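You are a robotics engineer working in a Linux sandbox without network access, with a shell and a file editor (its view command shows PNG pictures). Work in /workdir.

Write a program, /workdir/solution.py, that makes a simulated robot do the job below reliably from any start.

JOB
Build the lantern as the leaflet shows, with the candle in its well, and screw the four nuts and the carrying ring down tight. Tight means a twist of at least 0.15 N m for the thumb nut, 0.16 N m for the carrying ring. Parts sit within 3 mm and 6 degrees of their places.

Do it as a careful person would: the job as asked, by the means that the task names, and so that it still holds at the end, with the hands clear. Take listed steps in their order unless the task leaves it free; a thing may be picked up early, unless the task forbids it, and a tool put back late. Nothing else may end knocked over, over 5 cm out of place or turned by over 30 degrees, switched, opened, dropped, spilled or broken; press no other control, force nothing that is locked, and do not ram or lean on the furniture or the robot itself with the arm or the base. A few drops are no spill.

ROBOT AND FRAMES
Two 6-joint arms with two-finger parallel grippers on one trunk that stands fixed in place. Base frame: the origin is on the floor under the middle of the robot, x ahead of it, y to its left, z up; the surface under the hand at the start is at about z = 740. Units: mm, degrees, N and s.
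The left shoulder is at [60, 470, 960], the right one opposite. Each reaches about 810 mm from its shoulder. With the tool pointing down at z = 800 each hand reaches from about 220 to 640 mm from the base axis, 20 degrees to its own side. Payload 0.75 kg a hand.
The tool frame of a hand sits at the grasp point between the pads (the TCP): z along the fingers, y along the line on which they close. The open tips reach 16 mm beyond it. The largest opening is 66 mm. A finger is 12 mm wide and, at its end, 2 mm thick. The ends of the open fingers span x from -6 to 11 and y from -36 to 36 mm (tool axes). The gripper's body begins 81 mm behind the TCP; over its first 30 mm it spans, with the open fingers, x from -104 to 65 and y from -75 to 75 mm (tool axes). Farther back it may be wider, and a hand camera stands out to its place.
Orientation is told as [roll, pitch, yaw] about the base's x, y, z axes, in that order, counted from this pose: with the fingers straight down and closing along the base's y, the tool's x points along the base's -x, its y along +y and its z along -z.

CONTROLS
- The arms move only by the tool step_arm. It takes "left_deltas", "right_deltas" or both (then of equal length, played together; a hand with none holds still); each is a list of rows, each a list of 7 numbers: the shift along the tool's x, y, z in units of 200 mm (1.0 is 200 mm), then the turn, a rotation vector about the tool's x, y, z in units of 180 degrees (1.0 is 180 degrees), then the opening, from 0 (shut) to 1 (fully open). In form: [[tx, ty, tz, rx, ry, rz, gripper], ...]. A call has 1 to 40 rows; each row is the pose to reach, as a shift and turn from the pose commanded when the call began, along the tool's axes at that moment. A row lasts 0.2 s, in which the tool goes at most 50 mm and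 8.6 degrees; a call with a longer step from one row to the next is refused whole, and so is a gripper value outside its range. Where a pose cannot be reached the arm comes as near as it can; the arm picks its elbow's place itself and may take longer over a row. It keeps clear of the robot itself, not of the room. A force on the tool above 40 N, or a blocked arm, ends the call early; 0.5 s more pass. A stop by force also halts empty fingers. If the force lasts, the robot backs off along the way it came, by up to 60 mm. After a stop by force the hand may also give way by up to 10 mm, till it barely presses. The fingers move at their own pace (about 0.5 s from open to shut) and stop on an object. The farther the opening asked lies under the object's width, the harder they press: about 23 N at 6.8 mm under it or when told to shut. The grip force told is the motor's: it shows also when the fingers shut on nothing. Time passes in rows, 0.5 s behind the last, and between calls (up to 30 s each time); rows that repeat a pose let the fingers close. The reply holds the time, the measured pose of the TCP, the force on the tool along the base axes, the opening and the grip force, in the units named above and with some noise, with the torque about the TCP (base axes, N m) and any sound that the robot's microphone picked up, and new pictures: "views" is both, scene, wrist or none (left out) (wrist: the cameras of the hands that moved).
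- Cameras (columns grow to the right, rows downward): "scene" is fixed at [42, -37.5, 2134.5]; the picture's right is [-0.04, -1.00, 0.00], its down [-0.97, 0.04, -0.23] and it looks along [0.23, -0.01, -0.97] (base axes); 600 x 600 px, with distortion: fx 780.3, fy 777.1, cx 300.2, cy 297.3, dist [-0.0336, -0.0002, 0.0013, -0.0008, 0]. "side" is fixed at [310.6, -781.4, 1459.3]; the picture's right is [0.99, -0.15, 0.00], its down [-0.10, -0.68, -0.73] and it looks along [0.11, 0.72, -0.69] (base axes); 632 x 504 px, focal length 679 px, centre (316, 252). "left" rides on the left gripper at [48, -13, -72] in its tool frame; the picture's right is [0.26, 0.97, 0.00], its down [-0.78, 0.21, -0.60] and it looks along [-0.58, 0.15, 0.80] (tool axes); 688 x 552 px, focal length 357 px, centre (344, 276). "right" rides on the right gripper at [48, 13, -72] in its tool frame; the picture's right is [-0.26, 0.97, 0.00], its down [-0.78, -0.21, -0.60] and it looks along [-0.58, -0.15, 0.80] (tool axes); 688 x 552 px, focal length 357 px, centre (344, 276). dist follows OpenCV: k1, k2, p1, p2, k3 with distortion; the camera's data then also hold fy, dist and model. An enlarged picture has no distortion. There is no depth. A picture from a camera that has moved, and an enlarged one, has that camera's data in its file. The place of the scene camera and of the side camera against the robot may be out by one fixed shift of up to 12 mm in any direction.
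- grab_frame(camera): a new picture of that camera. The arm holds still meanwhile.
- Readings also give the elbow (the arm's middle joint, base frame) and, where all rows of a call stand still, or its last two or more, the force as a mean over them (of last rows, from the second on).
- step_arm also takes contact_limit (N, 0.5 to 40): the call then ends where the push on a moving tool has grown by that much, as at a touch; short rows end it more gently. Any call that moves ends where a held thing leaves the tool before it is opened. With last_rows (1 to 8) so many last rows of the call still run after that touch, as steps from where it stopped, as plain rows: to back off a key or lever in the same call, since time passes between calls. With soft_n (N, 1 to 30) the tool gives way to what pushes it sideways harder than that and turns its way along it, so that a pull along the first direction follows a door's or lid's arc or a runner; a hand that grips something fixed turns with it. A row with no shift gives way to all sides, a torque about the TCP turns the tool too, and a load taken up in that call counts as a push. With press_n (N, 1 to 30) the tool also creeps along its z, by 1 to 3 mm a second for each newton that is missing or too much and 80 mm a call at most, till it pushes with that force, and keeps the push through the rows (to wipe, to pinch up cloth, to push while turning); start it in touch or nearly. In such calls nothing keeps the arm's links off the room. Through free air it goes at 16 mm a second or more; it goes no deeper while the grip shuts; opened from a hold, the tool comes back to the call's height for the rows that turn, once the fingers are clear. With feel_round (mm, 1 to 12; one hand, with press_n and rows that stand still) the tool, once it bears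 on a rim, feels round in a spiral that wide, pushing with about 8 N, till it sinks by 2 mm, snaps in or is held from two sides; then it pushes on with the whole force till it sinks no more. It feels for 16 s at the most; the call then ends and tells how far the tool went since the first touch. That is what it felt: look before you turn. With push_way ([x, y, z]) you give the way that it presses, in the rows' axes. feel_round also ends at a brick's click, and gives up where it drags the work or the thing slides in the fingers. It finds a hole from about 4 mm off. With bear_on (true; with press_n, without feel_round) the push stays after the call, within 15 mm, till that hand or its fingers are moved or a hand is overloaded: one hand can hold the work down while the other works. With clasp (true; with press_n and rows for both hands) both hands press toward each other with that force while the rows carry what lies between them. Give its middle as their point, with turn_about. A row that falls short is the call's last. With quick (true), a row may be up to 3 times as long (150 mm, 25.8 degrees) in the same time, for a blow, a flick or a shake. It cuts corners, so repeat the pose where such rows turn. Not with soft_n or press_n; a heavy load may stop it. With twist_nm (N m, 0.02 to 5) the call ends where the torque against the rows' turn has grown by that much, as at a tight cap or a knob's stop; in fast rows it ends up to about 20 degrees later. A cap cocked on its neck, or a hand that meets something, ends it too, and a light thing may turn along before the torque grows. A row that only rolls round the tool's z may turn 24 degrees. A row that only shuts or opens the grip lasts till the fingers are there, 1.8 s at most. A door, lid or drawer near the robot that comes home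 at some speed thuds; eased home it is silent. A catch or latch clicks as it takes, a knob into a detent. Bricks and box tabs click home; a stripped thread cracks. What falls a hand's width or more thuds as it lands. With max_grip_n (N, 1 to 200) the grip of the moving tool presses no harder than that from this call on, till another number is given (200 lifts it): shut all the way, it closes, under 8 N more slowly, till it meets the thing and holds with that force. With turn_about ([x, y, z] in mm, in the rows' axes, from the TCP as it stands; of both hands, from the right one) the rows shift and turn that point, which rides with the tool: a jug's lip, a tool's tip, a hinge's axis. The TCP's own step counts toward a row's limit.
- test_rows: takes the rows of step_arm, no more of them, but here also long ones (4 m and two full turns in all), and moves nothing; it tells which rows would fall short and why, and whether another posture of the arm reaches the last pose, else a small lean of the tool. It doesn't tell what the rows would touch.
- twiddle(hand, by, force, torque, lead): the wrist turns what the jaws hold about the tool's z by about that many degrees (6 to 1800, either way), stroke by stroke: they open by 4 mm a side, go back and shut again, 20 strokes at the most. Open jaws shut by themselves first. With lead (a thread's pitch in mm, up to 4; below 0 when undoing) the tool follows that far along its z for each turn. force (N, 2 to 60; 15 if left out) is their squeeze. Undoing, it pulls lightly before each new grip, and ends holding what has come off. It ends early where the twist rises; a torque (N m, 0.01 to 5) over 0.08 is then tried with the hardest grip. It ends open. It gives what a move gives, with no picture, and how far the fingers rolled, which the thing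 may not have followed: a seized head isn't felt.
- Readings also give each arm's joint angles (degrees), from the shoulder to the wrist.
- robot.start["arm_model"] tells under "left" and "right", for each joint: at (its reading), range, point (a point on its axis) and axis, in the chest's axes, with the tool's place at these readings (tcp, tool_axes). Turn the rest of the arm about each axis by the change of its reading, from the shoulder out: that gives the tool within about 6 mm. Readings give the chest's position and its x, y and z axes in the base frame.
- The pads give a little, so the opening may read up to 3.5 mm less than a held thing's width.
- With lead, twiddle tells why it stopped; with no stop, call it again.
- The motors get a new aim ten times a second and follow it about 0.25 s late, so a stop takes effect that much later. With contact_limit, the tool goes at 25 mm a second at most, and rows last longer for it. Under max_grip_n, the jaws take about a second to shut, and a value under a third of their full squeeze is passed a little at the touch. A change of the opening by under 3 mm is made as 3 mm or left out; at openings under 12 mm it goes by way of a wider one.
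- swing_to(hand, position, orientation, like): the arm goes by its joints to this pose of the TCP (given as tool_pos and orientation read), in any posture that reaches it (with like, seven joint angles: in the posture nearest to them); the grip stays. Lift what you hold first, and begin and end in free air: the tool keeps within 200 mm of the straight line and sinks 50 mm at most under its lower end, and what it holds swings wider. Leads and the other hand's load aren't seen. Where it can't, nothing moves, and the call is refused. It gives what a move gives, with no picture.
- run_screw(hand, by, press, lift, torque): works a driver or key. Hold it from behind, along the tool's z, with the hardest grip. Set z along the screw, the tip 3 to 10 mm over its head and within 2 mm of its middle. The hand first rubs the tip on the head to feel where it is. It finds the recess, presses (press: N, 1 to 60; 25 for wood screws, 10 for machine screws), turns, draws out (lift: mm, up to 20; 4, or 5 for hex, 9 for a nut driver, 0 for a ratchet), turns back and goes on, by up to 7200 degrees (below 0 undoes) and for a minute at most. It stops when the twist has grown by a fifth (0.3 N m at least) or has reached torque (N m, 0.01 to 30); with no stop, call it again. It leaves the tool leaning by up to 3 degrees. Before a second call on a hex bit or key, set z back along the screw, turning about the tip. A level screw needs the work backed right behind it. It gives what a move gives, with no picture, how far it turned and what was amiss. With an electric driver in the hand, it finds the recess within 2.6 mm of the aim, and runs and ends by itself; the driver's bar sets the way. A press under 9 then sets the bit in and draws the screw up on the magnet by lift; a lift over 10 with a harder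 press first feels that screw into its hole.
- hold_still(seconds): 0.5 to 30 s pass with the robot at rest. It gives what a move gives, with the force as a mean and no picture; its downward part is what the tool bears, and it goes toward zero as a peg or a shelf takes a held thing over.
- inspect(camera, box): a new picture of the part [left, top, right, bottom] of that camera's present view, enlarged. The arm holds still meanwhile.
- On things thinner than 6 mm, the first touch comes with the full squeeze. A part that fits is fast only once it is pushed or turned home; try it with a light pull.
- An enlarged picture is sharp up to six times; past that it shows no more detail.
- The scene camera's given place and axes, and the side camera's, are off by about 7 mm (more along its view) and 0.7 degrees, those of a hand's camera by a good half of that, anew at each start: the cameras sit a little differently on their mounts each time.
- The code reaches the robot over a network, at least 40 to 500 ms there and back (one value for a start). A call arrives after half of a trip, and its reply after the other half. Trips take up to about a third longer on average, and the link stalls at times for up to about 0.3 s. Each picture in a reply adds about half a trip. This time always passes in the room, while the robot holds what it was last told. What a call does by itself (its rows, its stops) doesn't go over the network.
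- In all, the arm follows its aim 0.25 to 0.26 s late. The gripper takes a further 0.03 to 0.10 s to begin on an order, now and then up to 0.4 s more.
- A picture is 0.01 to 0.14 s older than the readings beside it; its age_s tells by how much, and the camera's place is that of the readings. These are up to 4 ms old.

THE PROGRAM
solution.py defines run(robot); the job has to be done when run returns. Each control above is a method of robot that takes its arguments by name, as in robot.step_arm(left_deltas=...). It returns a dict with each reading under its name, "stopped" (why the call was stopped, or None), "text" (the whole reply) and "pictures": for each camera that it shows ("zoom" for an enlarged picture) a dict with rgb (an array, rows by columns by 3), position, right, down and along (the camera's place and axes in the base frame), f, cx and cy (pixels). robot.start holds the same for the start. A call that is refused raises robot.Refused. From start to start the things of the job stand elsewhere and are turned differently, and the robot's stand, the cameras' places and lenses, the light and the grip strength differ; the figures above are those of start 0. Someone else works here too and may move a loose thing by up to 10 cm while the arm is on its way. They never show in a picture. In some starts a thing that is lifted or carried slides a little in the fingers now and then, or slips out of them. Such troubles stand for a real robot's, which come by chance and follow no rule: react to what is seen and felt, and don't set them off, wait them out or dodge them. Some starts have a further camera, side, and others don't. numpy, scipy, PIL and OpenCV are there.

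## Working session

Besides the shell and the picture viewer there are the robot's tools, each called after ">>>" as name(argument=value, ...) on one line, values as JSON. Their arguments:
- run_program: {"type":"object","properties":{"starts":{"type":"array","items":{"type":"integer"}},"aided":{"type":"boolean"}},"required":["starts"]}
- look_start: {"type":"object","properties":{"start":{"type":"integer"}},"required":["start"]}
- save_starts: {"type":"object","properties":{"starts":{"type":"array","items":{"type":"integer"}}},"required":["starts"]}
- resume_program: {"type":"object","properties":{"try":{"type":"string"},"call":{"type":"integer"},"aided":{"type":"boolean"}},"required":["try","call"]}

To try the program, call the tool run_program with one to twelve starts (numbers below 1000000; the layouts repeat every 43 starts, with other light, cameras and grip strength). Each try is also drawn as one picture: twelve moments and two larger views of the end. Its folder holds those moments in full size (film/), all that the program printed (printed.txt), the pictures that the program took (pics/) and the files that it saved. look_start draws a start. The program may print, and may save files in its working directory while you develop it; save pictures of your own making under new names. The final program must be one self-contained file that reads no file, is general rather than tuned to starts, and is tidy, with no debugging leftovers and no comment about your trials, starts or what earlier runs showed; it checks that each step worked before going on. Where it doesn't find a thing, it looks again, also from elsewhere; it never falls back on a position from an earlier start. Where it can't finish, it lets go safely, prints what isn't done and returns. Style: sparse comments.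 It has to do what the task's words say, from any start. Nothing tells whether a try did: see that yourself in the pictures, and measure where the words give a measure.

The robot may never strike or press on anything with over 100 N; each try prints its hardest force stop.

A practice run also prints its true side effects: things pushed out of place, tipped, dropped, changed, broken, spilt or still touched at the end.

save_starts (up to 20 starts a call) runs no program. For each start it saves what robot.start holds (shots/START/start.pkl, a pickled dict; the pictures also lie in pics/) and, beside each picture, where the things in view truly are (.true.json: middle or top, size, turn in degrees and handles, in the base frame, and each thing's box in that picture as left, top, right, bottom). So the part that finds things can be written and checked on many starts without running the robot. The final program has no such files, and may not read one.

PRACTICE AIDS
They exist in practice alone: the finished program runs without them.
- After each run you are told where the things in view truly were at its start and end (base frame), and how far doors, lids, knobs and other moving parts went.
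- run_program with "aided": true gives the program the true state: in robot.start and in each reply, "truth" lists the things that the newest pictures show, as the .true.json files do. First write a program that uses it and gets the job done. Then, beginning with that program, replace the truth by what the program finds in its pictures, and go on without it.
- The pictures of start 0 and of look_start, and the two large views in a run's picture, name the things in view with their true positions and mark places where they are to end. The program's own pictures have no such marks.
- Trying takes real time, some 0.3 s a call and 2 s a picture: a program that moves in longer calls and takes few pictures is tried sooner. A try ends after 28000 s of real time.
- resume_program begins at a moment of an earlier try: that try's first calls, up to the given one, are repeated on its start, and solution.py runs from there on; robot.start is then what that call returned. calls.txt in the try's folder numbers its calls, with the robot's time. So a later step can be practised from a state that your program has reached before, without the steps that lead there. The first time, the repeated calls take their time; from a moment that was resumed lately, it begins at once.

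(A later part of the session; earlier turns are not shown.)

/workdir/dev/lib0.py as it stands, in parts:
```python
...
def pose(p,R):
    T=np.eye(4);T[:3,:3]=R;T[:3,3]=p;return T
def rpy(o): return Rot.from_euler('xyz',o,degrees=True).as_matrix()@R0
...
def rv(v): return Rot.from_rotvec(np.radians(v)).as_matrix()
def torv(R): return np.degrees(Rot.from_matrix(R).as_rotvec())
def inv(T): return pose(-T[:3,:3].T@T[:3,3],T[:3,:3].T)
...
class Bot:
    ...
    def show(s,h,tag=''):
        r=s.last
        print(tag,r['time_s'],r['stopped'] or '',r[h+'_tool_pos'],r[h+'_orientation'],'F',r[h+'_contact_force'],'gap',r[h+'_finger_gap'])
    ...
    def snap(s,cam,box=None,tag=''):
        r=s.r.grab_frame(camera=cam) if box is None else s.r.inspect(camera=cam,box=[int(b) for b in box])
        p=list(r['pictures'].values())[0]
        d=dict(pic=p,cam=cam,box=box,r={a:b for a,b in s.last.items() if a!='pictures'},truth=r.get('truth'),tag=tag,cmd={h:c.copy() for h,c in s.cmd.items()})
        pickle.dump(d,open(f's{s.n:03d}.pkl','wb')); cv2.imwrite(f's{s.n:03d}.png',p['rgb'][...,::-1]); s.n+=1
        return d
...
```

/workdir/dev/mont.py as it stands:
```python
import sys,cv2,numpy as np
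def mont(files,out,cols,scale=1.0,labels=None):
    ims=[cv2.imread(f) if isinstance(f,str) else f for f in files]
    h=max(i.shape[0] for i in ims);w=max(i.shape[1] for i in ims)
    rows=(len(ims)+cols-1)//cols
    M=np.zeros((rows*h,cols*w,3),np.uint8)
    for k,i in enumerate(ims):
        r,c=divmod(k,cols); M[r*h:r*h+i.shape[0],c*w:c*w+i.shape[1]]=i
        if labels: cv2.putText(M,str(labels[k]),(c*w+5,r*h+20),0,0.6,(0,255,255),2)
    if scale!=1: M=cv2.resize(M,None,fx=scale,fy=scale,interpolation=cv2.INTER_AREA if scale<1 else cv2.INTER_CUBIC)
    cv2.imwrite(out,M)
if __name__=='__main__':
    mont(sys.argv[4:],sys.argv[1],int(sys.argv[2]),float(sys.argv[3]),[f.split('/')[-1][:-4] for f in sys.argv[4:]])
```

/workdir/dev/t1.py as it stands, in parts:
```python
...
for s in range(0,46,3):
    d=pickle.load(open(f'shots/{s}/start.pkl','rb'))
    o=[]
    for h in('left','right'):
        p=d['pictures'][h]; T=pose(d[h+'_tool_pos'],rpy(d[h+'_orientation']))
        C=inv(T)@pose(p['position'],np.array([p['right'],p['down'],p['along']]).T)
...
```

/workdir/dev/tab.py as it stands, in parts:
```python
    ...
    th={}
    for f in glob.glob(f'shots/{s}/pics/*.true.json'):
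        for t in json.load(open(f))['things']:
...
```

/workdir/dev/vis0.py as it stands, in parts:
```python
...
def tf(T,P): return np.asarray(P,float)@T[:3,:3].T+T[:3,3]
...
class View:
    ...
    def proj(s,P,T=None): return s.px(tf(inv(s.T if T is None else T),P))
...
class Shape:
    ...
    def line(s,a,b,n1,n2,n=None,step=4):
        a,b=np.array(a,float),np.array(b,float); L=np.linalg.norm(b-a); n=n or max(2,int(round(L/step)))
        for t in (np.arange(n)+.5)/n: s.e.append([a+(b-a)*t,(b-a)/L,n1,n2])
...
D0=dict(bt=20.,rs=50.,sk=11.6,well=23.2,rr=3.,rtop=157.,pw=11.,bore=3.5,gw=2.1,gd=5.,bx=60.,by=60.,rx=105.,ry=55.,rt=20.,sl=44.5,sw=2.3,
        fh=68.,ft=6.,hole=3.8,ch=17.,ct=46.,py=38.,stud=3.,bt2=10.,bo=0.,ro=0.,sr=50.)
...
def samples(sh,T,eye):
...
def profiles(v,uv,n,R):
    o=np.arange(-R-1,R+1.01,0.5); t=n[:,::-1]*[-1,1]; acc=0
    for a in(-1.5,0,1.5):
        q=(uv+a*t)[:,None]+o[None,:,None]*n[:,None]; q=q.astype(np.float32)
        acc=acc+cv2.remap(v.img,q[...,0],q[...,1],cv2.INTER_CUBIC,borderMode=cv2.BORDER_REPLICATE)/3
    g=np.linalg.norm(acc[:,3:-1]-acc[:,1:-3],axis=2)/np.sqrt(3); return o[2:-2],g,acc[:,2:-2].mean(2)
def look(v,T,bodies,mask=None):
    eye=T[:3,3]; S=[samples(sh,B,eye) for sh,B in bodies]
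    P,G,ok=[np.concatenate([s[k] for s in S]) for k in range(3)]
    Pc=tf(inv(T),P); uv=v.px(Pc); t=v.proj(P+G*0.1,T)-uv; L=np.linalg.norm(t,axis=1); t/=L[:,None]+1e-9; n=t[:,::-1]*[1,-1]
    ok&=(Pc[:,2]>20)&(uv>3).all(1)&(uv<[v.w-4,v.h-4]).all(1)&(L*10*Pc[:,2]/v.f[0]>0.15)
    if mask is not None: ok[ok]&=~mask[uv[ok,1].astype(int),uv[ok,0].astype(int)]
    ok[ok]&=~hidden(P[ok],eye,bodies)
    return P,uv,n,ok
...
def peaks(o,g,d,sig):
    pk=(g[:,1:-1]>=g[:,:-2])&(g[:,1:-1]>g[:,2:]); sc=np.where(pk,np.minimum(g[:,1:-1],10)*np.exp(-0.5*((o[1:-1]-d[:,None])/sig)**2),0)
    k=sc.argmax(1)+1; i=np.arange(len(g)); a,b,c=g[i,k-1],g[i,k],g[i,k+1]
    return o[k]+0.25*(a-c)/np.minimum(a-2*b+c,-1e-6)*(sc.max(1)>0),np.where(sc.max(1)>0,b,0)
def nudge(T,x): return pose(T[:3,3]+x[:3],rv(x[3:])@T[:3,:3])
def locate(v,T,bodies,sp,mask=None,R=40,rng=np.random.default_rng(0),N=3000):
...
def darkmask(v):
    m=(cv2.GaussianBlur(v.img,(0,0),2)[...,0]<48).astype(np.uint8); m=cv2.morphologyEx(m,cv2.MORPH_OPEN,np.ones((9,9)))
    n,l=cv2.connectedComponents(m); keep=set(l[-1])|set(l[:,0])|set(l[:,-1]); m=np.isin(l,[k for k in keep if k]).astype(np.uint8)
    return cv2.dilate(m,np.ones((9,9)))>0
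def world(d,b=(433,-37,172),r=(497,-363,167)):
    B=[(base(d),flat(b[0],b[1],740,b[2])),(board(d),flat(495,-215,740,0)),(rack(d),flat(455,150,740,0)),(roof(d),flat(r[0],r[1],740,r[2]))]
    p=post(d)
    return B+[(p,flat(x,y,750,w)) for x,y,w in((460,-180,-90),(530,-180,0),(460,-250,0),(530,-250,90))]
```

View /workdir/view/a.png

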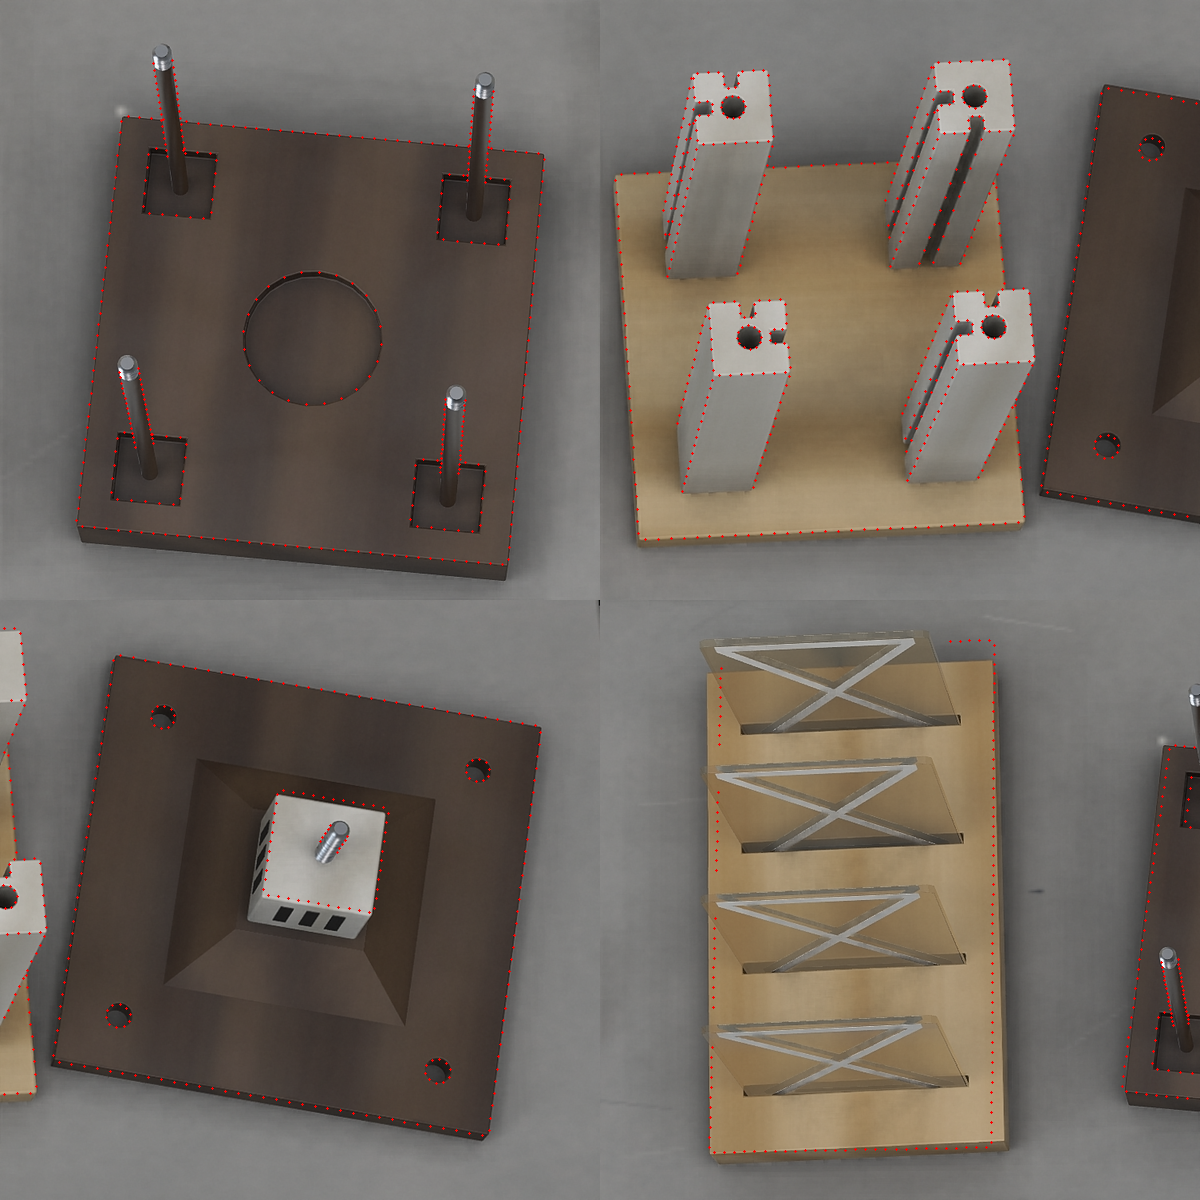

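```bash
cd /workdir; cat > dev/t3.py <<'E'
import sys,json; sys.path.insert(0,'dev')
from vis0 import *; from mont import mont
import vis0
d=dict(D0,rx=100.,ry=60.,ct=44.,b0=433.,b1=-37.,b2=172.,r0=497.,r1=-363.,r2=167.)
vis0.Shape.line.__defaults__=(None,4)
def W(d): return world(d,(d['b0'],d['b1'],d['b2']),(d['r0'],d['r1'],d['r2']))
V=[];w=W(d)
for i in list(range(1,5))+list(range(6,45)):
    s=pickle.load(open(f'runs/006_start0/s{i:03d}.pkl','rb')); v=View(s['pic']); v.s=s; v.i=i
    v.mask=darkmask(v) if i>5 else None
    best=None
    for k in range(3):
        r=locate(v,v.T,w,np.array([5,5,5,2.5,2.5,2.5]) if i>5 else np.array([3,3,3,.5,.5,.5]),v.mask,R=60 if i>5 else 80)
        if best is None or r[1]*r[2]>best[1]*best[2]: best=r
    v.E=best[0]; v.q=best[1]
    print(i,'%.2f'%best[1],best[2],v.E[:3,3]-v.T[:3,3],torv(v.E[:3,:3]@v.T[:3,:3].T)); V.append(v)
pickle.dump((d,V),open('dev/ba.pkl','wb'))
E
time python3 dev/t3.py
```

```text
1 0.76 370 [-5.56  0.37 -8.76] [ 0.16 -0.31 -0.51]
2 0.71 627 [5.05 1.52 2.32] [ 0.12  0.19 -0.53]
3 0.73 304 [11.77 -0.09 -3.72] [ 0.15  0.38 -0.58]
4 0.68 239 [-2.42  5.34 -3.39] [-0.06 -0.17 -0.55]
6 0.74 800 [ 1.26 -1.28  8.32] [0.77 1.08 1.51]
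7 0.67 829 [ 2.76 -1.01  7.83] [1.11 1.36 1.5 ]
8 0.73 676 [ 3.39 -1.3   8.32] [1.17 1.53 1.44]
9 0.73 496 [ 0.65 -3.63  2.68] [2.   1.18 1.24]
10 0.77 375 [-0.23 -2.12  2.6 ] [1.61 1.4  1.35]
11 0.75 236 [ 2.36 -6.23  0.99] [2.1  2.15 1.36]
12 0.72 504 [ 0.1  -2.96  2.85] [1.91 1.15 1.22]
13 0.60 689 [ 3.19 -1.86  8.76] [0.86 1.27 1.39]
14 0.75 893 [ 3.83 -3.83 10.16] [1.31 1.47 1.03]
15 0.70 437 [ 3.62 -4.89  9.5 ] [1.4  1.7  0.85]
16 0.73 675 [ 1.83 -1.28 11.07] [1.   1.5  1.21]
17 0.62 502 [-0.11  0.82  2.99] [0.38 0.38 0.78]
18 0.58 563 [-1.37  1.31  8.7 ] [-0.76  1.64  0.4 ]
19 0.79 324 [ 5.7  -0.49  6.63] [1.61 1.34 0.88]
20 0.62 643 [ 4.44 -1.78 10.33] [0.53 0.95 0.91]
21 0.71 515 [ 3.42 -2.87  6.28] [1.06 0.3  0.89]
22 0.65 659 [ 3.27 -2.44  8.19] [1.32 0.95 1.33]
23 0.69 794 [ 2.9  -2.66  8.42] [1.67 0.75 1.08]
24 0.70 713 [ 1.35 -1.11  6.86] [1.71 0.78 0.98]
25 0.72 622 [ 3.1  -3.76  8.59] [1.27 1.06 1.02]
26 0.81 357 [ 3.77 -2.74  6.38] [1.78 0.5  0.84]
27 0.80 249 [ 4.91 -2.42  6.59] [1.64 0.76 0.58]
28 0.73 652 [ 0.83 -0.85  5.32] [1.74 0.26 0.65]
29 0.77 682 [ 1.77 -1.79  9.84] [1.06 1.24 1.08]
30 0.76 591 [ 1.63 -1.78  9.77] [1.07 1.15 1.07]
31 0.63 521 [ 1.29 -1.23  7.98] [0.74 0.93 1.16]
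32 0.62 534 [ 0.72 -0.61  7.51] [0.67 0.8  1.09]
33 0.59 483 [ 1.37 -0.35  7.85] [0.63 0.95 1.05]
34 0.70 320 [ 2.95 -1.28  7.21] [0.95 1.31 0.93]
35 0.71 289 [ 3.19 -2.53  7.83] [1.13 1.39 1.01]
36 0.68 187 [ 1.45  1.61 -0.13] [2.76 1.02 0.16]
37 0.79 804 [ 4.82  5.54 -1.85] [2.33 0.86 0.12]
38 0.79 767 [ 4.95  4.13 -3.99] [2.17 1.03 0.13]
39 0.72 705 [ 4.26  3.93 -4.18] [2.17 1.11 0.29]
40 0.83 52 [-8.18  3.13  3.08] [0.85 0.71 0.2 ]
41 0.68 855 [3.31 5.01 1.18] [2.36 0.7  0.35]
42 0.70 343 [ 0.43  6.96 -9.39] [ 1.35  0.08 -0.02]
43 0.74 244 [ 2.97  5.22 -8.64] [ 1.98  0.08 -0.13]
44 0.90 174 [ 0.9   3.98 -4.19] [1.87 0.7  0.03]
real	0m23.938s
user	0m43.972s
sys	0m1.203s
```

```bash
cd /workdir; cat > dev/t4.py <<'E'
import sys,json; sys.path.insert(0,'dev')
from vis0 import *; from mont import mont
d,V=pickle.load(open('dev/ba.pkl','rb'))
for i in range(4,10):
    p=json.load(open(f'runs/004_start0/pics/{i+1:03d}_zoom.json')); p['rgb']=cv2.imread(f'runs/004_start0/pics/{i+1:03d}_zoom.png')[...,::-1].copy()
    v=View(p); v.i=100+i; v.mask=None; v.E=None; V.append(v)
ol=Shape.line
def line(s,a,b,n1,n2,n=None,step=4):
    L=np.linalg.norm(np.subtract(b,a)); key=cnt[0]; cnt[0]+=1
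    n=memo.setdefault(key,n or max(2,int(round(L/step)))); ol(s,a,b,n1,n2,n)
Shape.line=line; memo={}; cnt=[0]
def W(d): cnt[0]=0; return world(d,(d['b0'],d['b1'],d['b2']),(d['r0'],d['r1'],d['r2']))
for v in V:
    if v.E is None: v.E,q,n=locate(v,v.T,W(d),np.array([3,3,3,.5,.5,.5]),None,R=80); print(v.i,q,n)
keys=['bt','rs','sr','sk','well','rr','bore','gw','gd','bx','by','rx','ry','rt','ft','hole','ch','ct','stud','ro','b0','b1','b2','r0','r1','r2','pw']
for it,sig in enumerate((2,1.5,1,1)):
    w=W(d); ws=[W(dict(d,**{k:d[k]+.01})) for k in keys]; K=len(keys); n=K+6*len(V); H=np.eye(n)*1e-3; g_=np.zeros(n); res=[]
    for j,v in enumerate(V):
        P,uv,nn,ok=look(v,v.E,w,v.mask); P,uv,nn=P[ok],uv[ok],nn[ok]
        if len(P)<20: continue
        J=np.zeros((len(P),n))
        for k,w2 in enumerate(ws): J[:,k]=((v.proj(np.vstack([samples(sh,B,v.E[:3,3])[0] for sh,B in w2])[ok],v.E)-uv)*nn).sum(1)*100
        J[:,K+6*j:K+6*j+6]=np.stack([((v.proj(P,nudge(v.E,e*.01))-uv)*nn).sum(1)*100 for e in np.eye(6)],1)
        o,g,_=profiles(v,uv,nn,5); dd,s=peaks(o,g,np.zeros(len(P)),sig); wt=(s>2)*s/(s+6)/(1+(dd/(sig*.5))**2)**2
        H+=J.T@(wt[:,None]*J); g_+=J.T@(wt*dd); res.append(np.median(abs(dd[s>3])))
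    x=np.linalg.solve(H,g_)
    for k,a in zip(keys,x): d[k]+=a
    for j,v in enumerate(V): v.E=nudge(v.E,x[K+6*j:K+6*j+6])
    print(np.mean(res),{k:round(float(d[k]),2) for k in keys})
pickle.dump((d,V),open('dev/ba2.pkl','wb'))
E
time python3 dev/t4.py
```

```text
104 0.636098981077147 687
105 0.8289241622574955 567
106 0.8347826086956521 230
107 0.7748344370860927 151
108 0.6798029556650246 203
109 0.5882352941176471 68
0.3326929281014498 {'bt': 21.17, 'rs': 50.06, 'sr': 50.05, 'sk': 11.6, 'well': 23.26, 'rr': 2.83, 'bore': 3.37, 'gw': 1.99, 'gd': 4.77, 'bx': 59.91, 'by': 59.93, 'rx': 99.84, 'ry': 59.81, 'rt': 20.37, 'ft': 6.58, 'hole': 3.82, 'ch': 16.98, 'ct': 43.84, 'stud': 3.05, 'ro': -0.25, 'b0': 432.97, 'b1': -37.14, 'b2': 172.01, 'r0': 496.86, 'r1': -362.91, 'r2': 166.96, 'pw': 10.91}
0.26678942695969504 {'bt': 22.07, 'rs': 50.09, 'sr': 50.07, 'sk': 11.61, 'well': 23.3, 'rr': 2.76, 'bore': 3.34, 'gw': 1.97, 'gd': 4.72, 'bx': 59.89, 'by': 59.91, 'rx': 99.77, 'ry': 59.64, 'rt': 20.81, 'ft': 7.04, 'hole': 3.81, 'ch': 16.97, 'ct': 43.74, 'stud': 3.07, 'ro': -0.44, 'b0': 432.91, 'b1': -37.17, 'b2': 172.01, 'r0': 496.86, 'r1': -362.9, 'r2': 166.96, 'pw': 10.89}
0.23155694384391975 {'bt': 22.65, 'rs': 50.09, 'sr': 50.07, 'sk': 11.61, 'well': 23.32, 'rr': 2.74, 'bore': 3.33, 'gw': 1.97, 'gd': 4.72, 'bx': 59.88, 'by': 59.91, 'rx': 99.74, 'ry': 59.45, 'rt': 21.02, 'ft': 7.34, 'hole': 3.8, 'ch': 16.97, 'ct': 43.75, 'stud': 3.08, 'ro': -0.5, 'b0': 432.89, 'b1': -37.19, 'b2': 172.01, 'r0': 496.91, 'r1': -362.9, 'r2': 166.98, 'pw': 10.88}
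0.2123674646238886 {'bt': 23.09, 'rs': 50.09, 'sr': 50.07, 'sk': 11.6, 'well': 23.32, 'rr': 2.72, 'bore': 3.32, 'gw': 1.96, 'gd': 4.71, 'bx': 59.86, 'by': 59.9, 'rx': 99.76, 'ry': 59.17, 'rt': 20.98, 'ft': 7.59, 'hole': 3.78, 'ch': 16.98, 'ct': 43.84, 'stud': 3.08, 'ro': -0.5, 'b0': 432.88, 'b1': -37.22, 'b2': 172.01, 'r0': 496.97, 'r1': -362.9, 'r2': 167.01, 'pw': 10.88}
real	0m12.630s
user	0m21.765s
sys	0m0.879s
```

```bash
cd /workdir; sed -e "s#pickle.load(open('dev/ba.pkl','rb'))#pickle.load(open('dev/ba2.pkl','rb')); d.update(bt=24.,ft=8.); GA=float(sys.argv[1])#" -e 's/for i in range(4,10)/for i in range(0)/' -e "s#^keys=#for v in V: v.img=cv2.GaussianBlur(((v.rgb/128.)**GA*128/GA).astype(np.float32),(0,0),0.6)\nkeys=#" -e "s#ba2.pkl','wb'#ba3.pkl','wb'#" -e 's/(2,1.5,1,1)/(2,1.5,1.5,1,1,1)/' -e 's/    print(np.mean/    if it==5: print(np.mean/' dev/t4.py > dev/t5.py; python3 dev/t5.py 2.2; python3 dev/t5.py 1.0; python3 - <<'E'
import cv2,numpy as np
a=cv2.imread('/workdir/runs/006_start0/s002.png'); print(a[120,1360-1200-2:1380-1200,1]); print(a[300,430:445,1])
a=cv2.imread('/workdir/runs/006_start0/s023.png'); print(a[140,445:465,1]); a=cv2.imread('/workdir/runs/006_start0/s044.png'); print(a[200,205:225,1])
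E
```

```text
0.14067237998957632 {'bt': 23.84, 'rs': 50.02, 'sr': 50.03, 'sk': 11.69, 'well': 23.38, 'rr': 2.73, 'bore': 3.44, 'gw': 2.04, 'gd': 4.75, 'bx': 59.8, 'by': 59.8, 'rx': 99.83, 'ry': 57.98, 'rt': 20.07, 'ft': 8.11, 'hole': 3.86, 'ch': 16.9, 'ct': 43.8, 'stud': 3.09, 'ro': -0.18, 'b0': 432.85, 'b1': -37.29, 'b2': 172.0, 'r0': 497.11, 'r1': -363.03, 'r2': 167.03, 'pw': 10.85}
0.16243892480163527 {'bt': 23.75, 'rs': 50.06, 'sr': 50.03, 'sk': 11.58, 'well': 23.32, 'rr': 2.68, 'bore': 3.31, 'gw': 1.96, 'gd': 4.7, 'bx': 59.85, 'by': 59.89, 'rx': 99.9, 'ry': 58.1, 'rt': 20.06, 'ft': 7.95, 'hole': 3.75, 'ch': 17.0, 'ct': 43.88, 'stud': 3.06, 'ro': -0.24, 'b0': 432.82, 'b1': -37.28, 'b2': 172.01, 'r0': 497.2, 'r1': -363.03, 'r2': 167.05, 'pw': 10.87}
[169 170 170 170 169 170 170 170 170 171 171 171 166 136 110 114 114 114
 115 114 113 113]
[107  99 101 103 103 101 102 103 101 100  99 100 100  99  98]
[181 182 177 175 178 178 176 176 178 181 182 183 180 182 144 108 110 114
 115 112]
[26 26 27 28 28 29 29 27 23 38 86 92 91 90 90 90 89 90 91 91]
```

```bash
cd /workdir; cat >> dev/lib0.py <<'E'
SG={'left':-1,'right':1}
def chain(h,q):
    s=SG[h]; o=np.array([60,-470.*s,960]); R=rv([0,0,s*q[0]]); ax=[s*np.array([0,0,1.]),R[:,1]]; pt=[o,o]
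    R=R@rv([0,q[1],0]); p=o+R@[60,0,300]; ax.append(R[:,1]); pt.append(p)
    R=R@rv([0,q[2],0]); p=p+300*R[:,2]; ax.append(s*R[:,2]); pt.append(p)
    R=R@rv([0,0,s*q[3]]); ax.append(R[:,1]); pt.append(p)
    R=R@rv([0,q[4],0]); ax.append(s*R[:,2]); pt.append(p)
    R=R@rv([0,0,s*q[5]]); return pose(p+199.75*R[:,2],R),np.array(ax),np.array(pt)
def fk(h,q): return chain(h,q)[0]
def ik(h,T):
    s=SG[h]; w=T[:3,3]-199.75*T[:3,2]-[60,-470.*s,960]; a=np.arctan2(w[1],w[0]); r=np.hypot(w[0],w[1]); L=np.hypot(r,w[2]); U=np.hypot(60,300)
    e=np.arccos(np.clip((L*L-U*U-9e4)/(600*U),-1,1)); b=np.arctan2(r,w[2])-np.arctan2(300*np.sin(e),U+300*np.cos(e)); k=np.arctan2(60,300)
    M=(rv([0,0,np.degrees(a)])@rv([0,np.degrees(b+e),0])).T@T[:3,:3]
    return np.degrees([s*a,b-k,e+k,s*np.arctan2(M[1,2],M[0,2]),np.arccos(np.clip(M[2,2],-1,1)),s*np.arctan2(M[2,1],-M[2,0])]),L
def joints(r,h): return np.delete(r[h+'_joint angles'],2)
E
cat > dev/t6.py <<'E'
import sys,json; sys.path.insert(0,'dev')
from vis0 import *
from scipy.optimize import least_squares
d,V=pickle.load(open('dev/ba3.pkl','rb'))
def grav(h,q):
    T,ax,pt=chain(h,q); w=pt[3]
    ms=[(0.8,(pt[1]+pt[2])/2,2),(0.7,(pt[2]+w)/2,3),(1.0,tf(T,[-10,0,-120]),6)]
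    return np.array([sum(m*9.81e-3*np.cross(c-pt[j],-Z)@ax[j] for m,c,k in ms if j<k) for j in range(6)])
for h in('right',):
    S=[v for v in V if 5<v.i<100 and v.s['cam']==h and v.i!=40]
    for v in S:
        r=v.s['r']; v.M=pose(r[h+'_tool_pos'],rpy(r[h+'_orientation'])); v.q=ik(h,v.M)[0]; v.C=inv(v.M)@v.T
    print('ik err',np.abs([v.q-joints(v.s['r'],h) for v in S]).max(0)); print('mount',S[0].C,np.std([v.C[:3,3] for v in S],0))
    C=S[0].C
    def res(x,mode):
        o=[]
        for v in S:
            q=v.q+x[:6]+x[12:18]*grav(h,v.q)*(mode>0)+x[18:24]*np.tanh(grav(h,v.q)/0.02)*(mode>1)
            E=fk(h,q)@C@pose(x[6:9],rv(x[9:12])); o.append(np.r_[E[:3,3]-v.E[:3,3],4*torv(E[:3,:3]@v.E[:3,:3].T)])
        return np.r_[np.ravel(o),x*.1]
    for mode in range(3):
        f=least_squares(res,np.zeros(24),args=(mode,),loss='soft_l1'); r=f.fun[:-24].reshape(-1,6)/[1,1,1,4,4,4]; print(mode,f.x.reshape(4,6),r.std(0))
    for v,a in zip(S,r): print(v.i,v.q.round(0),grav(h,v.q)[1:],a)
E
python3 dev/t6.py
```

```text
ik err [0.09 0.2  0.23 0.12 0.13 0.19]
mount [[ -0.25  -0.78  -0.58  48.87]
 [  0.97  -0.2   -0.15  13.03]
 [ -0.    -0.6    0.8  -71.96]
 [  0.     0.     0.     1.  ]] [0.54 0.46 0.19]
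0 [[-0.73 -0.26 -0.03  1.96  0.28 -0.78]
 [ 0.72  4.48 -3.21 -0.25  0.73 -1.23]
 [ 0.    0.    0.    0.    0.    0.  ]
 [ 0.    0.    0.    0.    0.    0.  ]] [0.38 0.21 0.63 0.09 0.05 0.06]
1 [[-0.74 -0.58  0.08  1.95  0.33 -0.78]
 [ 0.73  4.35 -2.94 -0.27  0.74 -1.23]
 [ 0.    0.04 -0.04  0.31  0.11  0.51]
 [ 0.    0.    0.    0.    0.    0.  ]] [0.38 0.2  0.62 0.09 0.06 0.06]
2 [[-0.74 -0.27  0.06  1.95  0.33 -0.78]
 [ 0.72  4.32 -3.08 -0.22  0.73 -1.23]
 [-0.    0.04 -0.05  0.96  0.47  0.16]
 [ 0.   -0.27  0.06 -0.09 -0.08  0.  ]] [0.36 0.19 0.61 0.08 0.06 0.06]
6 [53. 18. 77. -0. 85. 53.] [7.11 4.02 0.08 0.06 0.  ] [-0.2   0.46 -0.19 -0.02  0.01  0.02]
7 [49. 26. 66.  0. 88.  4.] [7.92 4.08 0.01 0.1  0.  ] [-0.04 -0.04  0.11 -0.04  0.03  0.09]
8 [49. 27. 71.  0. 81.  4.] [7.97 4.04 0.01 0.11 0.  ] [ 0.14  0.06  0.03 -0.06  0.01  0.  ]
9 [ 49.  27.  71.   0.  81. -41.] [ 7.95  4.01 -0.06  0.08 -0.  ] [-0.06  0.02 -0.31 -0.04 -0.06  0.05]
10 [ 49.  27.  71.   0.  81. -86.] [ 7.89  3.94 -0.1   0.02 -0.  ] [ 0.23  0.24 -0.01 -0.08 -0.06 -0.01]
11 [  49.   28.   71.    0.   81. -131.] [ 7.82  3.87 -0.07 -0.06 -0.  ] [ 0.15  0.34 -0.14 -0.17 -0.08 -0.01]
12 [ 49.  28.  71.  -0.  81. -41.] [ 7.96  4.   -0.06  0.08 -0.  ] [-0.02  0.3  -0.07 -0.04 -0.    0.03]
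13 [49. 28. 71. -0. 81. 49.] [7.95 3.99 0.07 0.07 0.  ] [-0.05  0.11  0.11 -0.02  0.04  0.06]
14 [49. 28. 71. -0. 81. 94.] [ 7.88  3.92  0.1  -0.    0.  ] [-0.18  0.14  0.28  0.04  0.08  0.06]
15 [ 49.  28.  71.   0.  81. 139.] [ 7.81  3.85  0.06 -0.07  0.  ] [-0.31  0.27  0.05 -0.01 -0.07  0.05]
16 [59. 26. 76.  0. 79. 60.] [ 7.74  3.92  0.08  0.04 -0.  ] [ 0.25  0.19 -0.49 -0.03  0.06  0.  ]
17 [59. 30. 85. -0. 65. 60.] [7.82 3.67 0.08 0.06 0.  ] [ 0.63  0.04 -0.41 -0.07 -0.   -0.05]
18 [ 67.  28.  94. -23.  54.  80.] [ 7.46  3.51  0.28  0.05 -0.  ] [ 0.69  0.14 -1.25 -0.2   0.13 -0.17]
19 [53. 38. 73. 16. 81. 49.] [ 8.38  3.6  -0.13 -0.11  0.  ] [ 0.57  0.07  0.08 -0.01  0.16 -0.04]
20 [55. 15. 94. 14. 55. 48.] [ 6.84  4.01 -0.07  0.25  0.03] [-0.26  0.19 -0.21 -0.04 -0.07 -0.05]
21 [45. 26. 76. 16. 64. 40.] [ 7.98  4.15 -0.12  0.24  0.03] [ 0.15  0.02  0.28 -0.04  0.02  0.05]
22 [38. 25. 79.  0. 77. 38.] [ 7.69  3.92  0.05  0.07 -0.  ] [-0.51  0.17  0.43  0.03 -0.05  0.05]
23 [32. 27. 78.  1. 75. 32.] [7.86 3.92 0.04 0.08 0.  ] [-0.55 -0.36  0.81  0.15 -0.07  0.06]
24 [ 32.  28.  77.   1.  75. -28.] [ 7.89  3.93 -0.05  0.09  0.  ] [-0.    0.05  0.73  0.09 -0.02 -0.01]
25 [32. 28. 77.  0. 75. 92.] [ 7.81  3.84  0.09 -0.   -0.  ] [-0.37  0.09  1.01  0.11 -0.03 -0.06]
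26 [15. 20. 92.  1. 69. 14.] [7.02 3.78 0.01 0.08 0.  ] [-0.87  0.1   1.15  0.15 -0.04 -0.06]
27 [15. 23. 96.  1. 60. 14.] [7.12 3.56 0.02 0.1  0.  ] [-0.34  0.45  1.42  0.08 -0.12 -0.15]
28 [ 15.  23.  97.   1.  60. -55.] [ 7.09  3.5  -0.08  0.06  0.  ] [-0.61 -0.01  1.27  0.11 -0.11 -0.16]
29 [54. 23. 85.  0. 72. 54.] [7.36 3.84 0.07 0.06 0.  ] [ 0.33 -0.11 -0.36 -0.02  0.02  0.03]
30 [54. 23. 85. -0. 72. 54.] [7.37 3.84 0.08 0.06 0.  ] [ 0.28 -0.03 -0.49 -0.07 -0.04  0.02]
31 [54. 23. 85. -0. 72. 54.] [7.37 3.84 0.08 0.06 0.  ] [ 0.18 -0.23 -0.53  0.02 -0.07  0.02]
32 [54. 23. 85. -0. 72. 54.] [7.38 3.84 0.08 0.06 0.  ] [ 0.27 -0.07 -0.48 -0.01 -0.05  0.01]
33 [54. 23. 85. -0. 72. 54.] [7.38 3.84 0.08 0.06 0.  ] [ 0.18 -0.2  -0.53 -0.01 -0.05  0.04]
34 [54. 23. 85. -0. 72. 54.] [7.38 3.84 0.08 0.06 0.  ] [ 0.12 -0.09 -0.5  -0.03 -0.07 -0.05]
35 [54. 23. 85.  0. 72. 54.] [7.38 3.84 0.07 0.06 0.  ] [ 0.03 -0.17 -0.48  0.02 -0.03  0.02]
```

```bash
cd /workdir; cat > solution.py <<'E'
import sys; sys.path.insert(0,'/workdir/dev')
from lib0 import *
OFF={'right':np.array([-0.73,-0.26,-0.03,1.96,0.28,-0.78]),'left':np.zeros(6)}
def run(robot):
    b=Bot(robot)
    def go(h,T,*a,**k):
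        r=b.go(h,fk(h,ik(h,T)[0]-OFF[h]),*a,**k); b.show(h); return r
    b.go('left',P(250,450,1050))
    h='right'
    go(h,P(330,-330,950,0,0,0)); 
    b.snap('side',[250,200,450,420])
    for w,g in ((0,1),(90,1),(90,0.3),(0,0.3)):
        go(h,P(330,-330,830,0,0,w),g,hold=2); b.snap('side',[170,180,420,420])
    go(h,P(330,-330,930,0,0,0),0)
    # board
    go(h,P(415,-215,930,0,0,0),0); go(h,P(415,-215,762,0,0,0),0); go(h,P(450,-215,762,0,0,0),0,step=5,contact_limit=15); go(h,P(410,-215,765)); go(h,P(400,-215,990))
    # rod
    c=np.array([433,-37]); rod=c+Rot.from_euler('z',-8,degrees=True).as_matrix()[:2,:2]@[-50,-50]
    go(h,P(*rod,990),0.5); go(h,P(*rod,850),0.5,hold=2); b.snap(h); go(h,P(*rod,850),0,hold=4); b.snap(h)
    go(h,P(rod[0]+10,rod[1]-30,850),0,step=8); b.snap('side',[200,100,450,380])
    go(h,P(rod[0]-20,rod[1]-100,850),0,step=8); b.snap('side',[200,100,450,380]); b.snap(h)
    go(h,P(rod[0]-20,rod[1]-100,850),0.5,hold=3);go(h,P(rod[0]-20,rod[1]-100,990)); go(h,P(250,-450,1050))
    h='left'
    go(h,P(440,235,930,0,0,0),0); go(h,P(440,235,775,0,0,0),0); go(h,P(440,180,775,0,0,0),0,step=5,contact_limit=15); go(h,P(440,235,775)); go(h,P(440,235,950)); go(h,P(250,450,1050))
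    b.snap('scene')
E
```

```text
(no output)
```

>>> run_program(starts=[0], aided=true)

```text
start 0: the program ran to its end; ended at 54 s after 37 calls; force stops 0; side effects: none; picture: runs/007_start0/film.png
truly, at the start (base frame, mm): lantern base middle [433.0, -37.0, 819.0], turned 172.0 degrees; grooved corner post middle [460.0, -180.0, 810.0], turned -90.0 degrees; lantern pane middle [380.0, 150.0, 803.0], turned -90.0 degrees; grooved corner post middle [530.0, -180.0, 810.0], turned 0.0 degrees; lantern pane middle [430.0, 150.0, 803.0], turned -90.0 degrees; grooved corner post middle [460.0, -250.0, 810.0], turned 0.0 degrees; lantern pane middle [480.0, 150.0, 803.0], turned -90.0 degrees; grooved corner post middle [530.0, -250.0, 810.0], turned 90.0 degrees; lantern pane middle [530.0, 150.0, 803.0], turned -90.0 degrees; flameless pillar candle middle [271.0, 254.0, 778.0], turned -132.0 degrees; lantern roof middle [497.0, -363.0, 774.0], turned 167.0 degrees; copper cowl middle [418.0, 289.0, 748.0], turned 6.0 degrees; thumb nut middle [316.0, -59.0, 746.0], turned 127.0 degrees; thumb nut middle [268.0, -346.0, 746.0], turned -88.0 degrees; thumb nut middle [237.0, 107.0, 746.0], turned 133.0 degrees; thumb nut middle [270.0, -98.0, 746.0], turned 33.0 degrees
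truly, at the end (base frame, mm): lantern base middle [377.0, -103.0, 819.0], turned -155.0 degrees; grooved corner post middle [460.0, -180.0, 810.0], turned -91.0 degrees; lantern pane middle [380.0, 150.0, 803.0], turned -90.0 degrees; grooved corner post middle [530.0, -180.0, 810.0], turned 0.0 degrees; lantern pane middle [426.0, 149.0, 803.0], turned -90.0 degrees; grooved corner post middle [459.0, -250.0, 810.0], turned -11.0 degrees; lantern pane middle [484.0, 149.0, 803.0], turned -90.0 degrees; grooved corner post middle [530.0, -250.0, 810.0], turned 90.0 degrees; lantern pane middle [530.0, 150.0, 803.0], turned -90.0 degrees; flameless pillar candle middle [271.0, 254.0, 778.0], turned -132.0 degrees; lantern roof middle [497.0, -363.0, 774.0], turned 167.0 degrees; copper cowl middle [418.0, 289.0, 748.0], turned 6.0 degrees; thumb nut middle [278.0, -85.0, 746.0], turned 48.0 degrees; thumb nut middle [268.0, -346.0, 746.0], turned -88.0 degrees; thumb nut middle [237.0, 107.0, 746.0], turned 133.0 degrees; thumb nut middle [266.0, -101.0, 746.0], turned 37.0 degrees
 4.3  [332.0, -328.7, 946.6] [-1.1, -0.2, 0.4] F [2.4, 1.9, -0.5] gap 66.0
 6.3  [333.2, -327.5, 831.6] [-0.5, -1.0, 1.2] F [-0.3, 1.1, 1.6] gap 66.0
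 10.2  [332.1, -328.1, 830.5] [-0.9, 0.5, 90.9] F [0.0, -0.3, 1.1] gap 66.0
 11.8  [331.8, -327.9, 830.4] [-0.9, 0.5, 91.5] F [0.1, 0.0, 0.7] gap 20.2
 15.7  [331.4, -327.7, 830.2] [-0.5, -0.8, 1.8] F [0.4, -0.5, 1.2] gap 20.2
 17.1  [328.9, -330.6, 922.0] [-1.2, -0.1, 1.0] F [0.2, 0.3, -1.0] gap 0.0
 18.8  [413.3, -215.8, 928.9] [-0.8, -1.1, 0.8] F [-1.9, -2.4, -0.6] gap 0.0
 20.4  [419.6, -209.4, 773.6] [0.1, -1.9, 1.4] F [-2.0, -3.0, 14.2] gap 0.0
 22.0 stopped in row 5 (right hand): the force on the tool changed by as much as was asked; the commanded pose now lies on the row's line, as far along as the tool got [430.0, -203.5, 775.6] [0.3, -2.0, 0.1] F [-0.6, -0.2, 5.9] gap 0.0
 22.9  [416.8, -210.4, 772.9] [0.3, -2.4, 0.9] F [1.5, 1.3, 12.2] gap 0.0
 24.9  [399.1, -219.2, 976.3] [-2.3, -0.1, 0.5] F [0.8, 0.3, -1.8] gap 0.0
 26.4  [372.9, -82.5, 986.6] [-1.2, -1.9, 0.4] F [-1.7, -2.6, -1.4] gap 33.0
 28.5  [376.2, -80.5, 851.2] [-0.9, -2.2, 1.0] F [0.3, 0.1, 0.5] gap 33.0
 30.5  [376.0, -80.2, 851.0] [-0.8, -2.1, 1.0] F [0.5, 1.5, 1.6] gap 5.2
 32.1  [373.0, -94.0, 851.2] [-0.1, -1.7, 2.9] F [0.2, 7.4, 6.6] gap 5.5
 35.0  [353.0, -170.5, 850.2] [-0.2, -1.8, 1.9] F [3.3, 8.7, 3.5] gap 5.2
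 37.9  [352.9, -170.0, 850.0] [0.0, -1.8, 2.2] F [1.1, 0.9, 0.0] gap 33.2
 39.5  [354.7, -182.9, 977.7] [-2.1, -0.8, 0.9] F [0.7, 1.1, -2.0] gap 33.2
 42.0  [251.4, -457.6, 1046.4] [-1.2, -0.9, 0.2] F [2.2, -1.2, 0.5] gap 33.2
 44.4  [437.7, 235.6, 931.2] [-0.2, 0.1, -0.2] F [-2.0, 1.0, 0.0] gap 0.0
 46.1  [446.2, 232.7, 787.2] [-1.0, -1.1, 0.0] F [-0.8, 1.8, 13.6] gap 0.0
 49.0 stopped in row 11 (left hand): the force on the tool changed by as much as was asked; the commanded pose now lies on the row's line, as far along as the tool got [460.1, 215.7, 788.0] [-0.2, -1.0, 0.1] F [-2.2, 2.0, 7.6] gap 0.0
 49.9  [443.1, 218.7, 787.1] [-1.8, -1.6, 0.6] F [1.1, -5.6, 13.2] gap 0.0
 51.6  [436.7, 235.3, 939.0] [0.3, 0.9, 0.7] F [-0.2, -0.4, -1.3] gap 0.0
 54.0  [246.4, 447.7, 1047.8] [-0.6, -0.7, 0.8] F [1.4, -0.3, 1.2] gap 0.0
```

```bash
cd /workdir; D=runs/007_start0; python3 dev/mont.py view/a.png 3 0.9 $D/s00{1,2,3,4,6,8}.png; ls $D/film
```

```text
00_0s.png
01_6s.png
02_12s.png
03_17s.png
04_23s.png
05_28s.png
06_35s.png
07_42s.png
08_49s.png
09_54s.png
10_54s.png
11_54s.png
```

View /workdir/view/a.png

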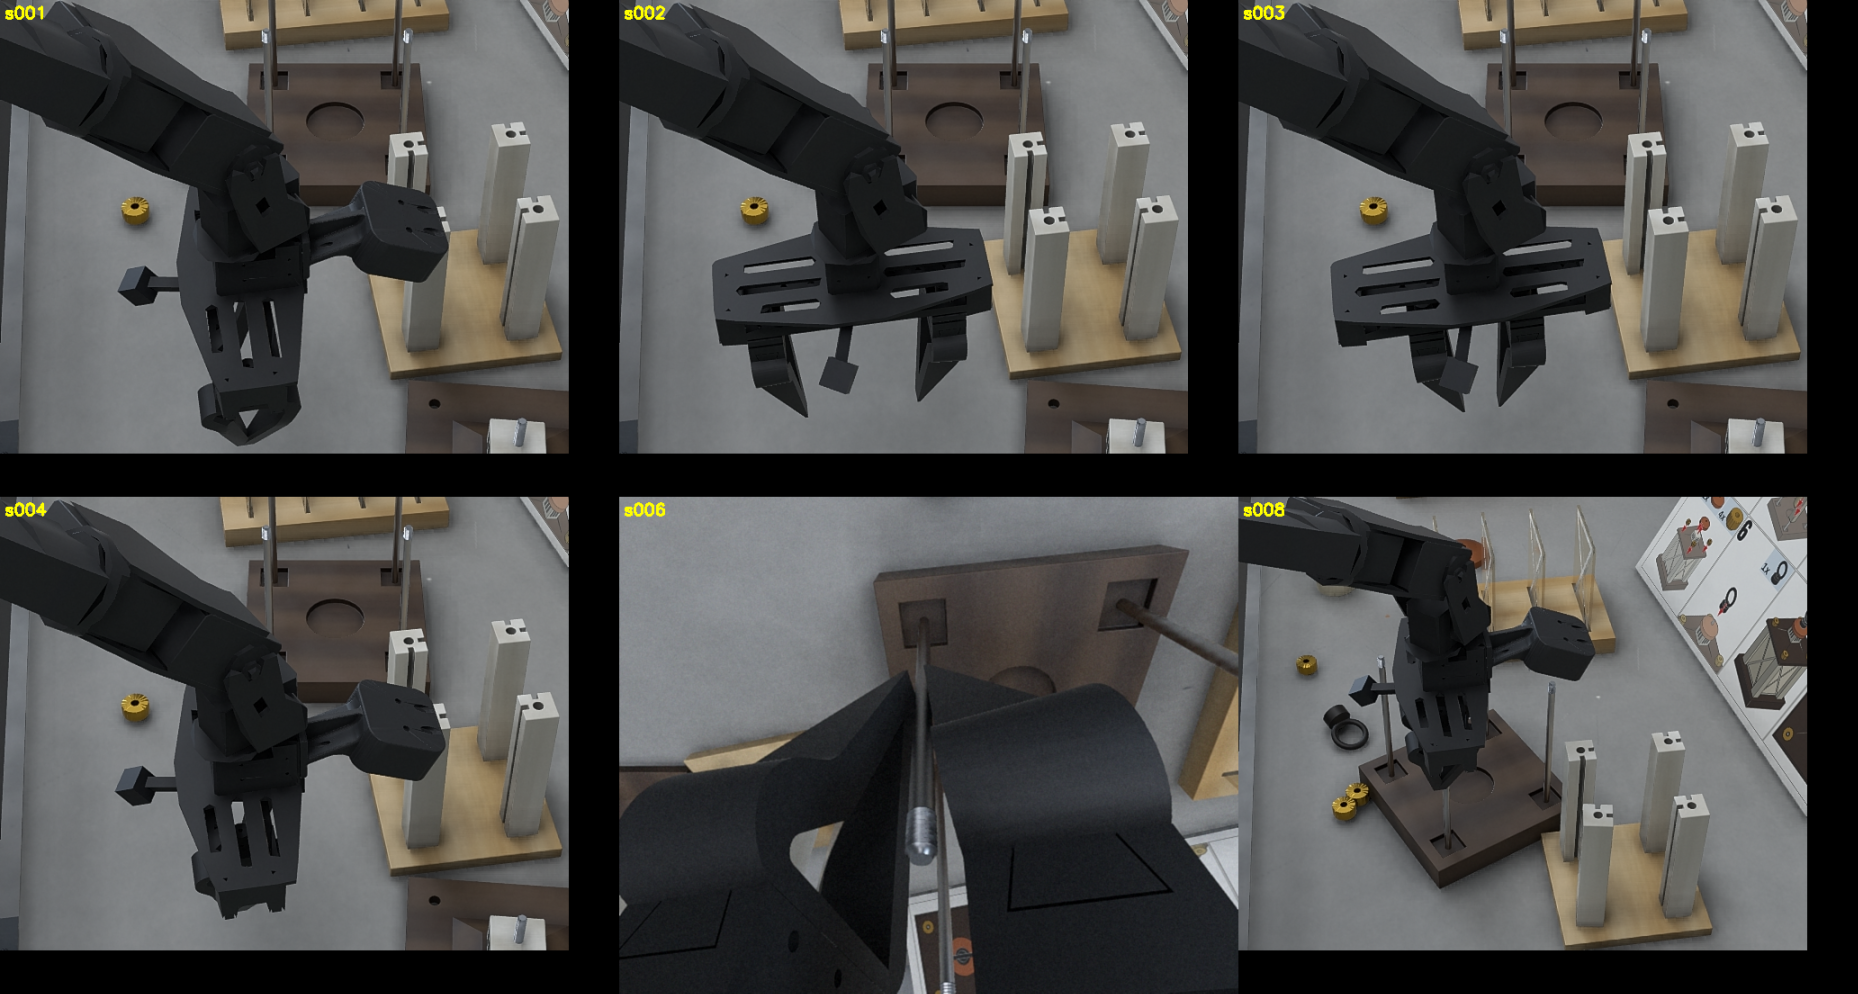

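```bash
cd /workdir; cat > dev/t7.py <<'E'
import sys,json,glob; sys.path.insert(0,'dev')
from vis0 import *; from mont import mont
def truth(s):
    th={}
    for f in glob.glob(f'shots/{s}/pics/*.true.json'):
        for t in json.load(open(f))['things']: th[(t['name'],tuple(t['centre']))]=t
    return list(th.values())
ims=[]
for s in range(43):
    d=pickle.load(open(f'shots/{s}/start.pkl','rb')); v=View(d['pictures']['scene'])
    c=np.mean([t['centre'] for t in truth(s) if 'pane' in t['name']],0)-[455,150,0]
    xs,ys=np.meshgrid(np.arange(950,50,-2.5),np.arange(650,-650,-2.5),indexing='ij')
    uv=v.proj(np.stack([xs+c[0],ys+c[1],740+0*xs],-1)).astype(np.float32)
    ims.append(cv2.remap(v.rgb[...,::-1],uv[...,0],uv[...,1],cv2.INTER_LINEAR))
M=np.median(ims,0).astype(np.uint8)
for im in [M]+ims:
    for x in range(100,1000,100): cv2.putText(im,str(x),(0,int((950-x)/2.5)+4),0,.35,(0,255,255))
    for y in range(-600,700,200): cv2.putText(im,'|'+str(y),(int((650-y)/2.5)-1,355),0,.35,(0,255,255))
sel=[7,10,11,21,27,28,31,39,41,32,14]
mont([M]+[ims[s] for s in sel],'view/a.png',3,1.15,['med']+sel)
E
python3 dev/t7.py
```

```text
(no output)
```

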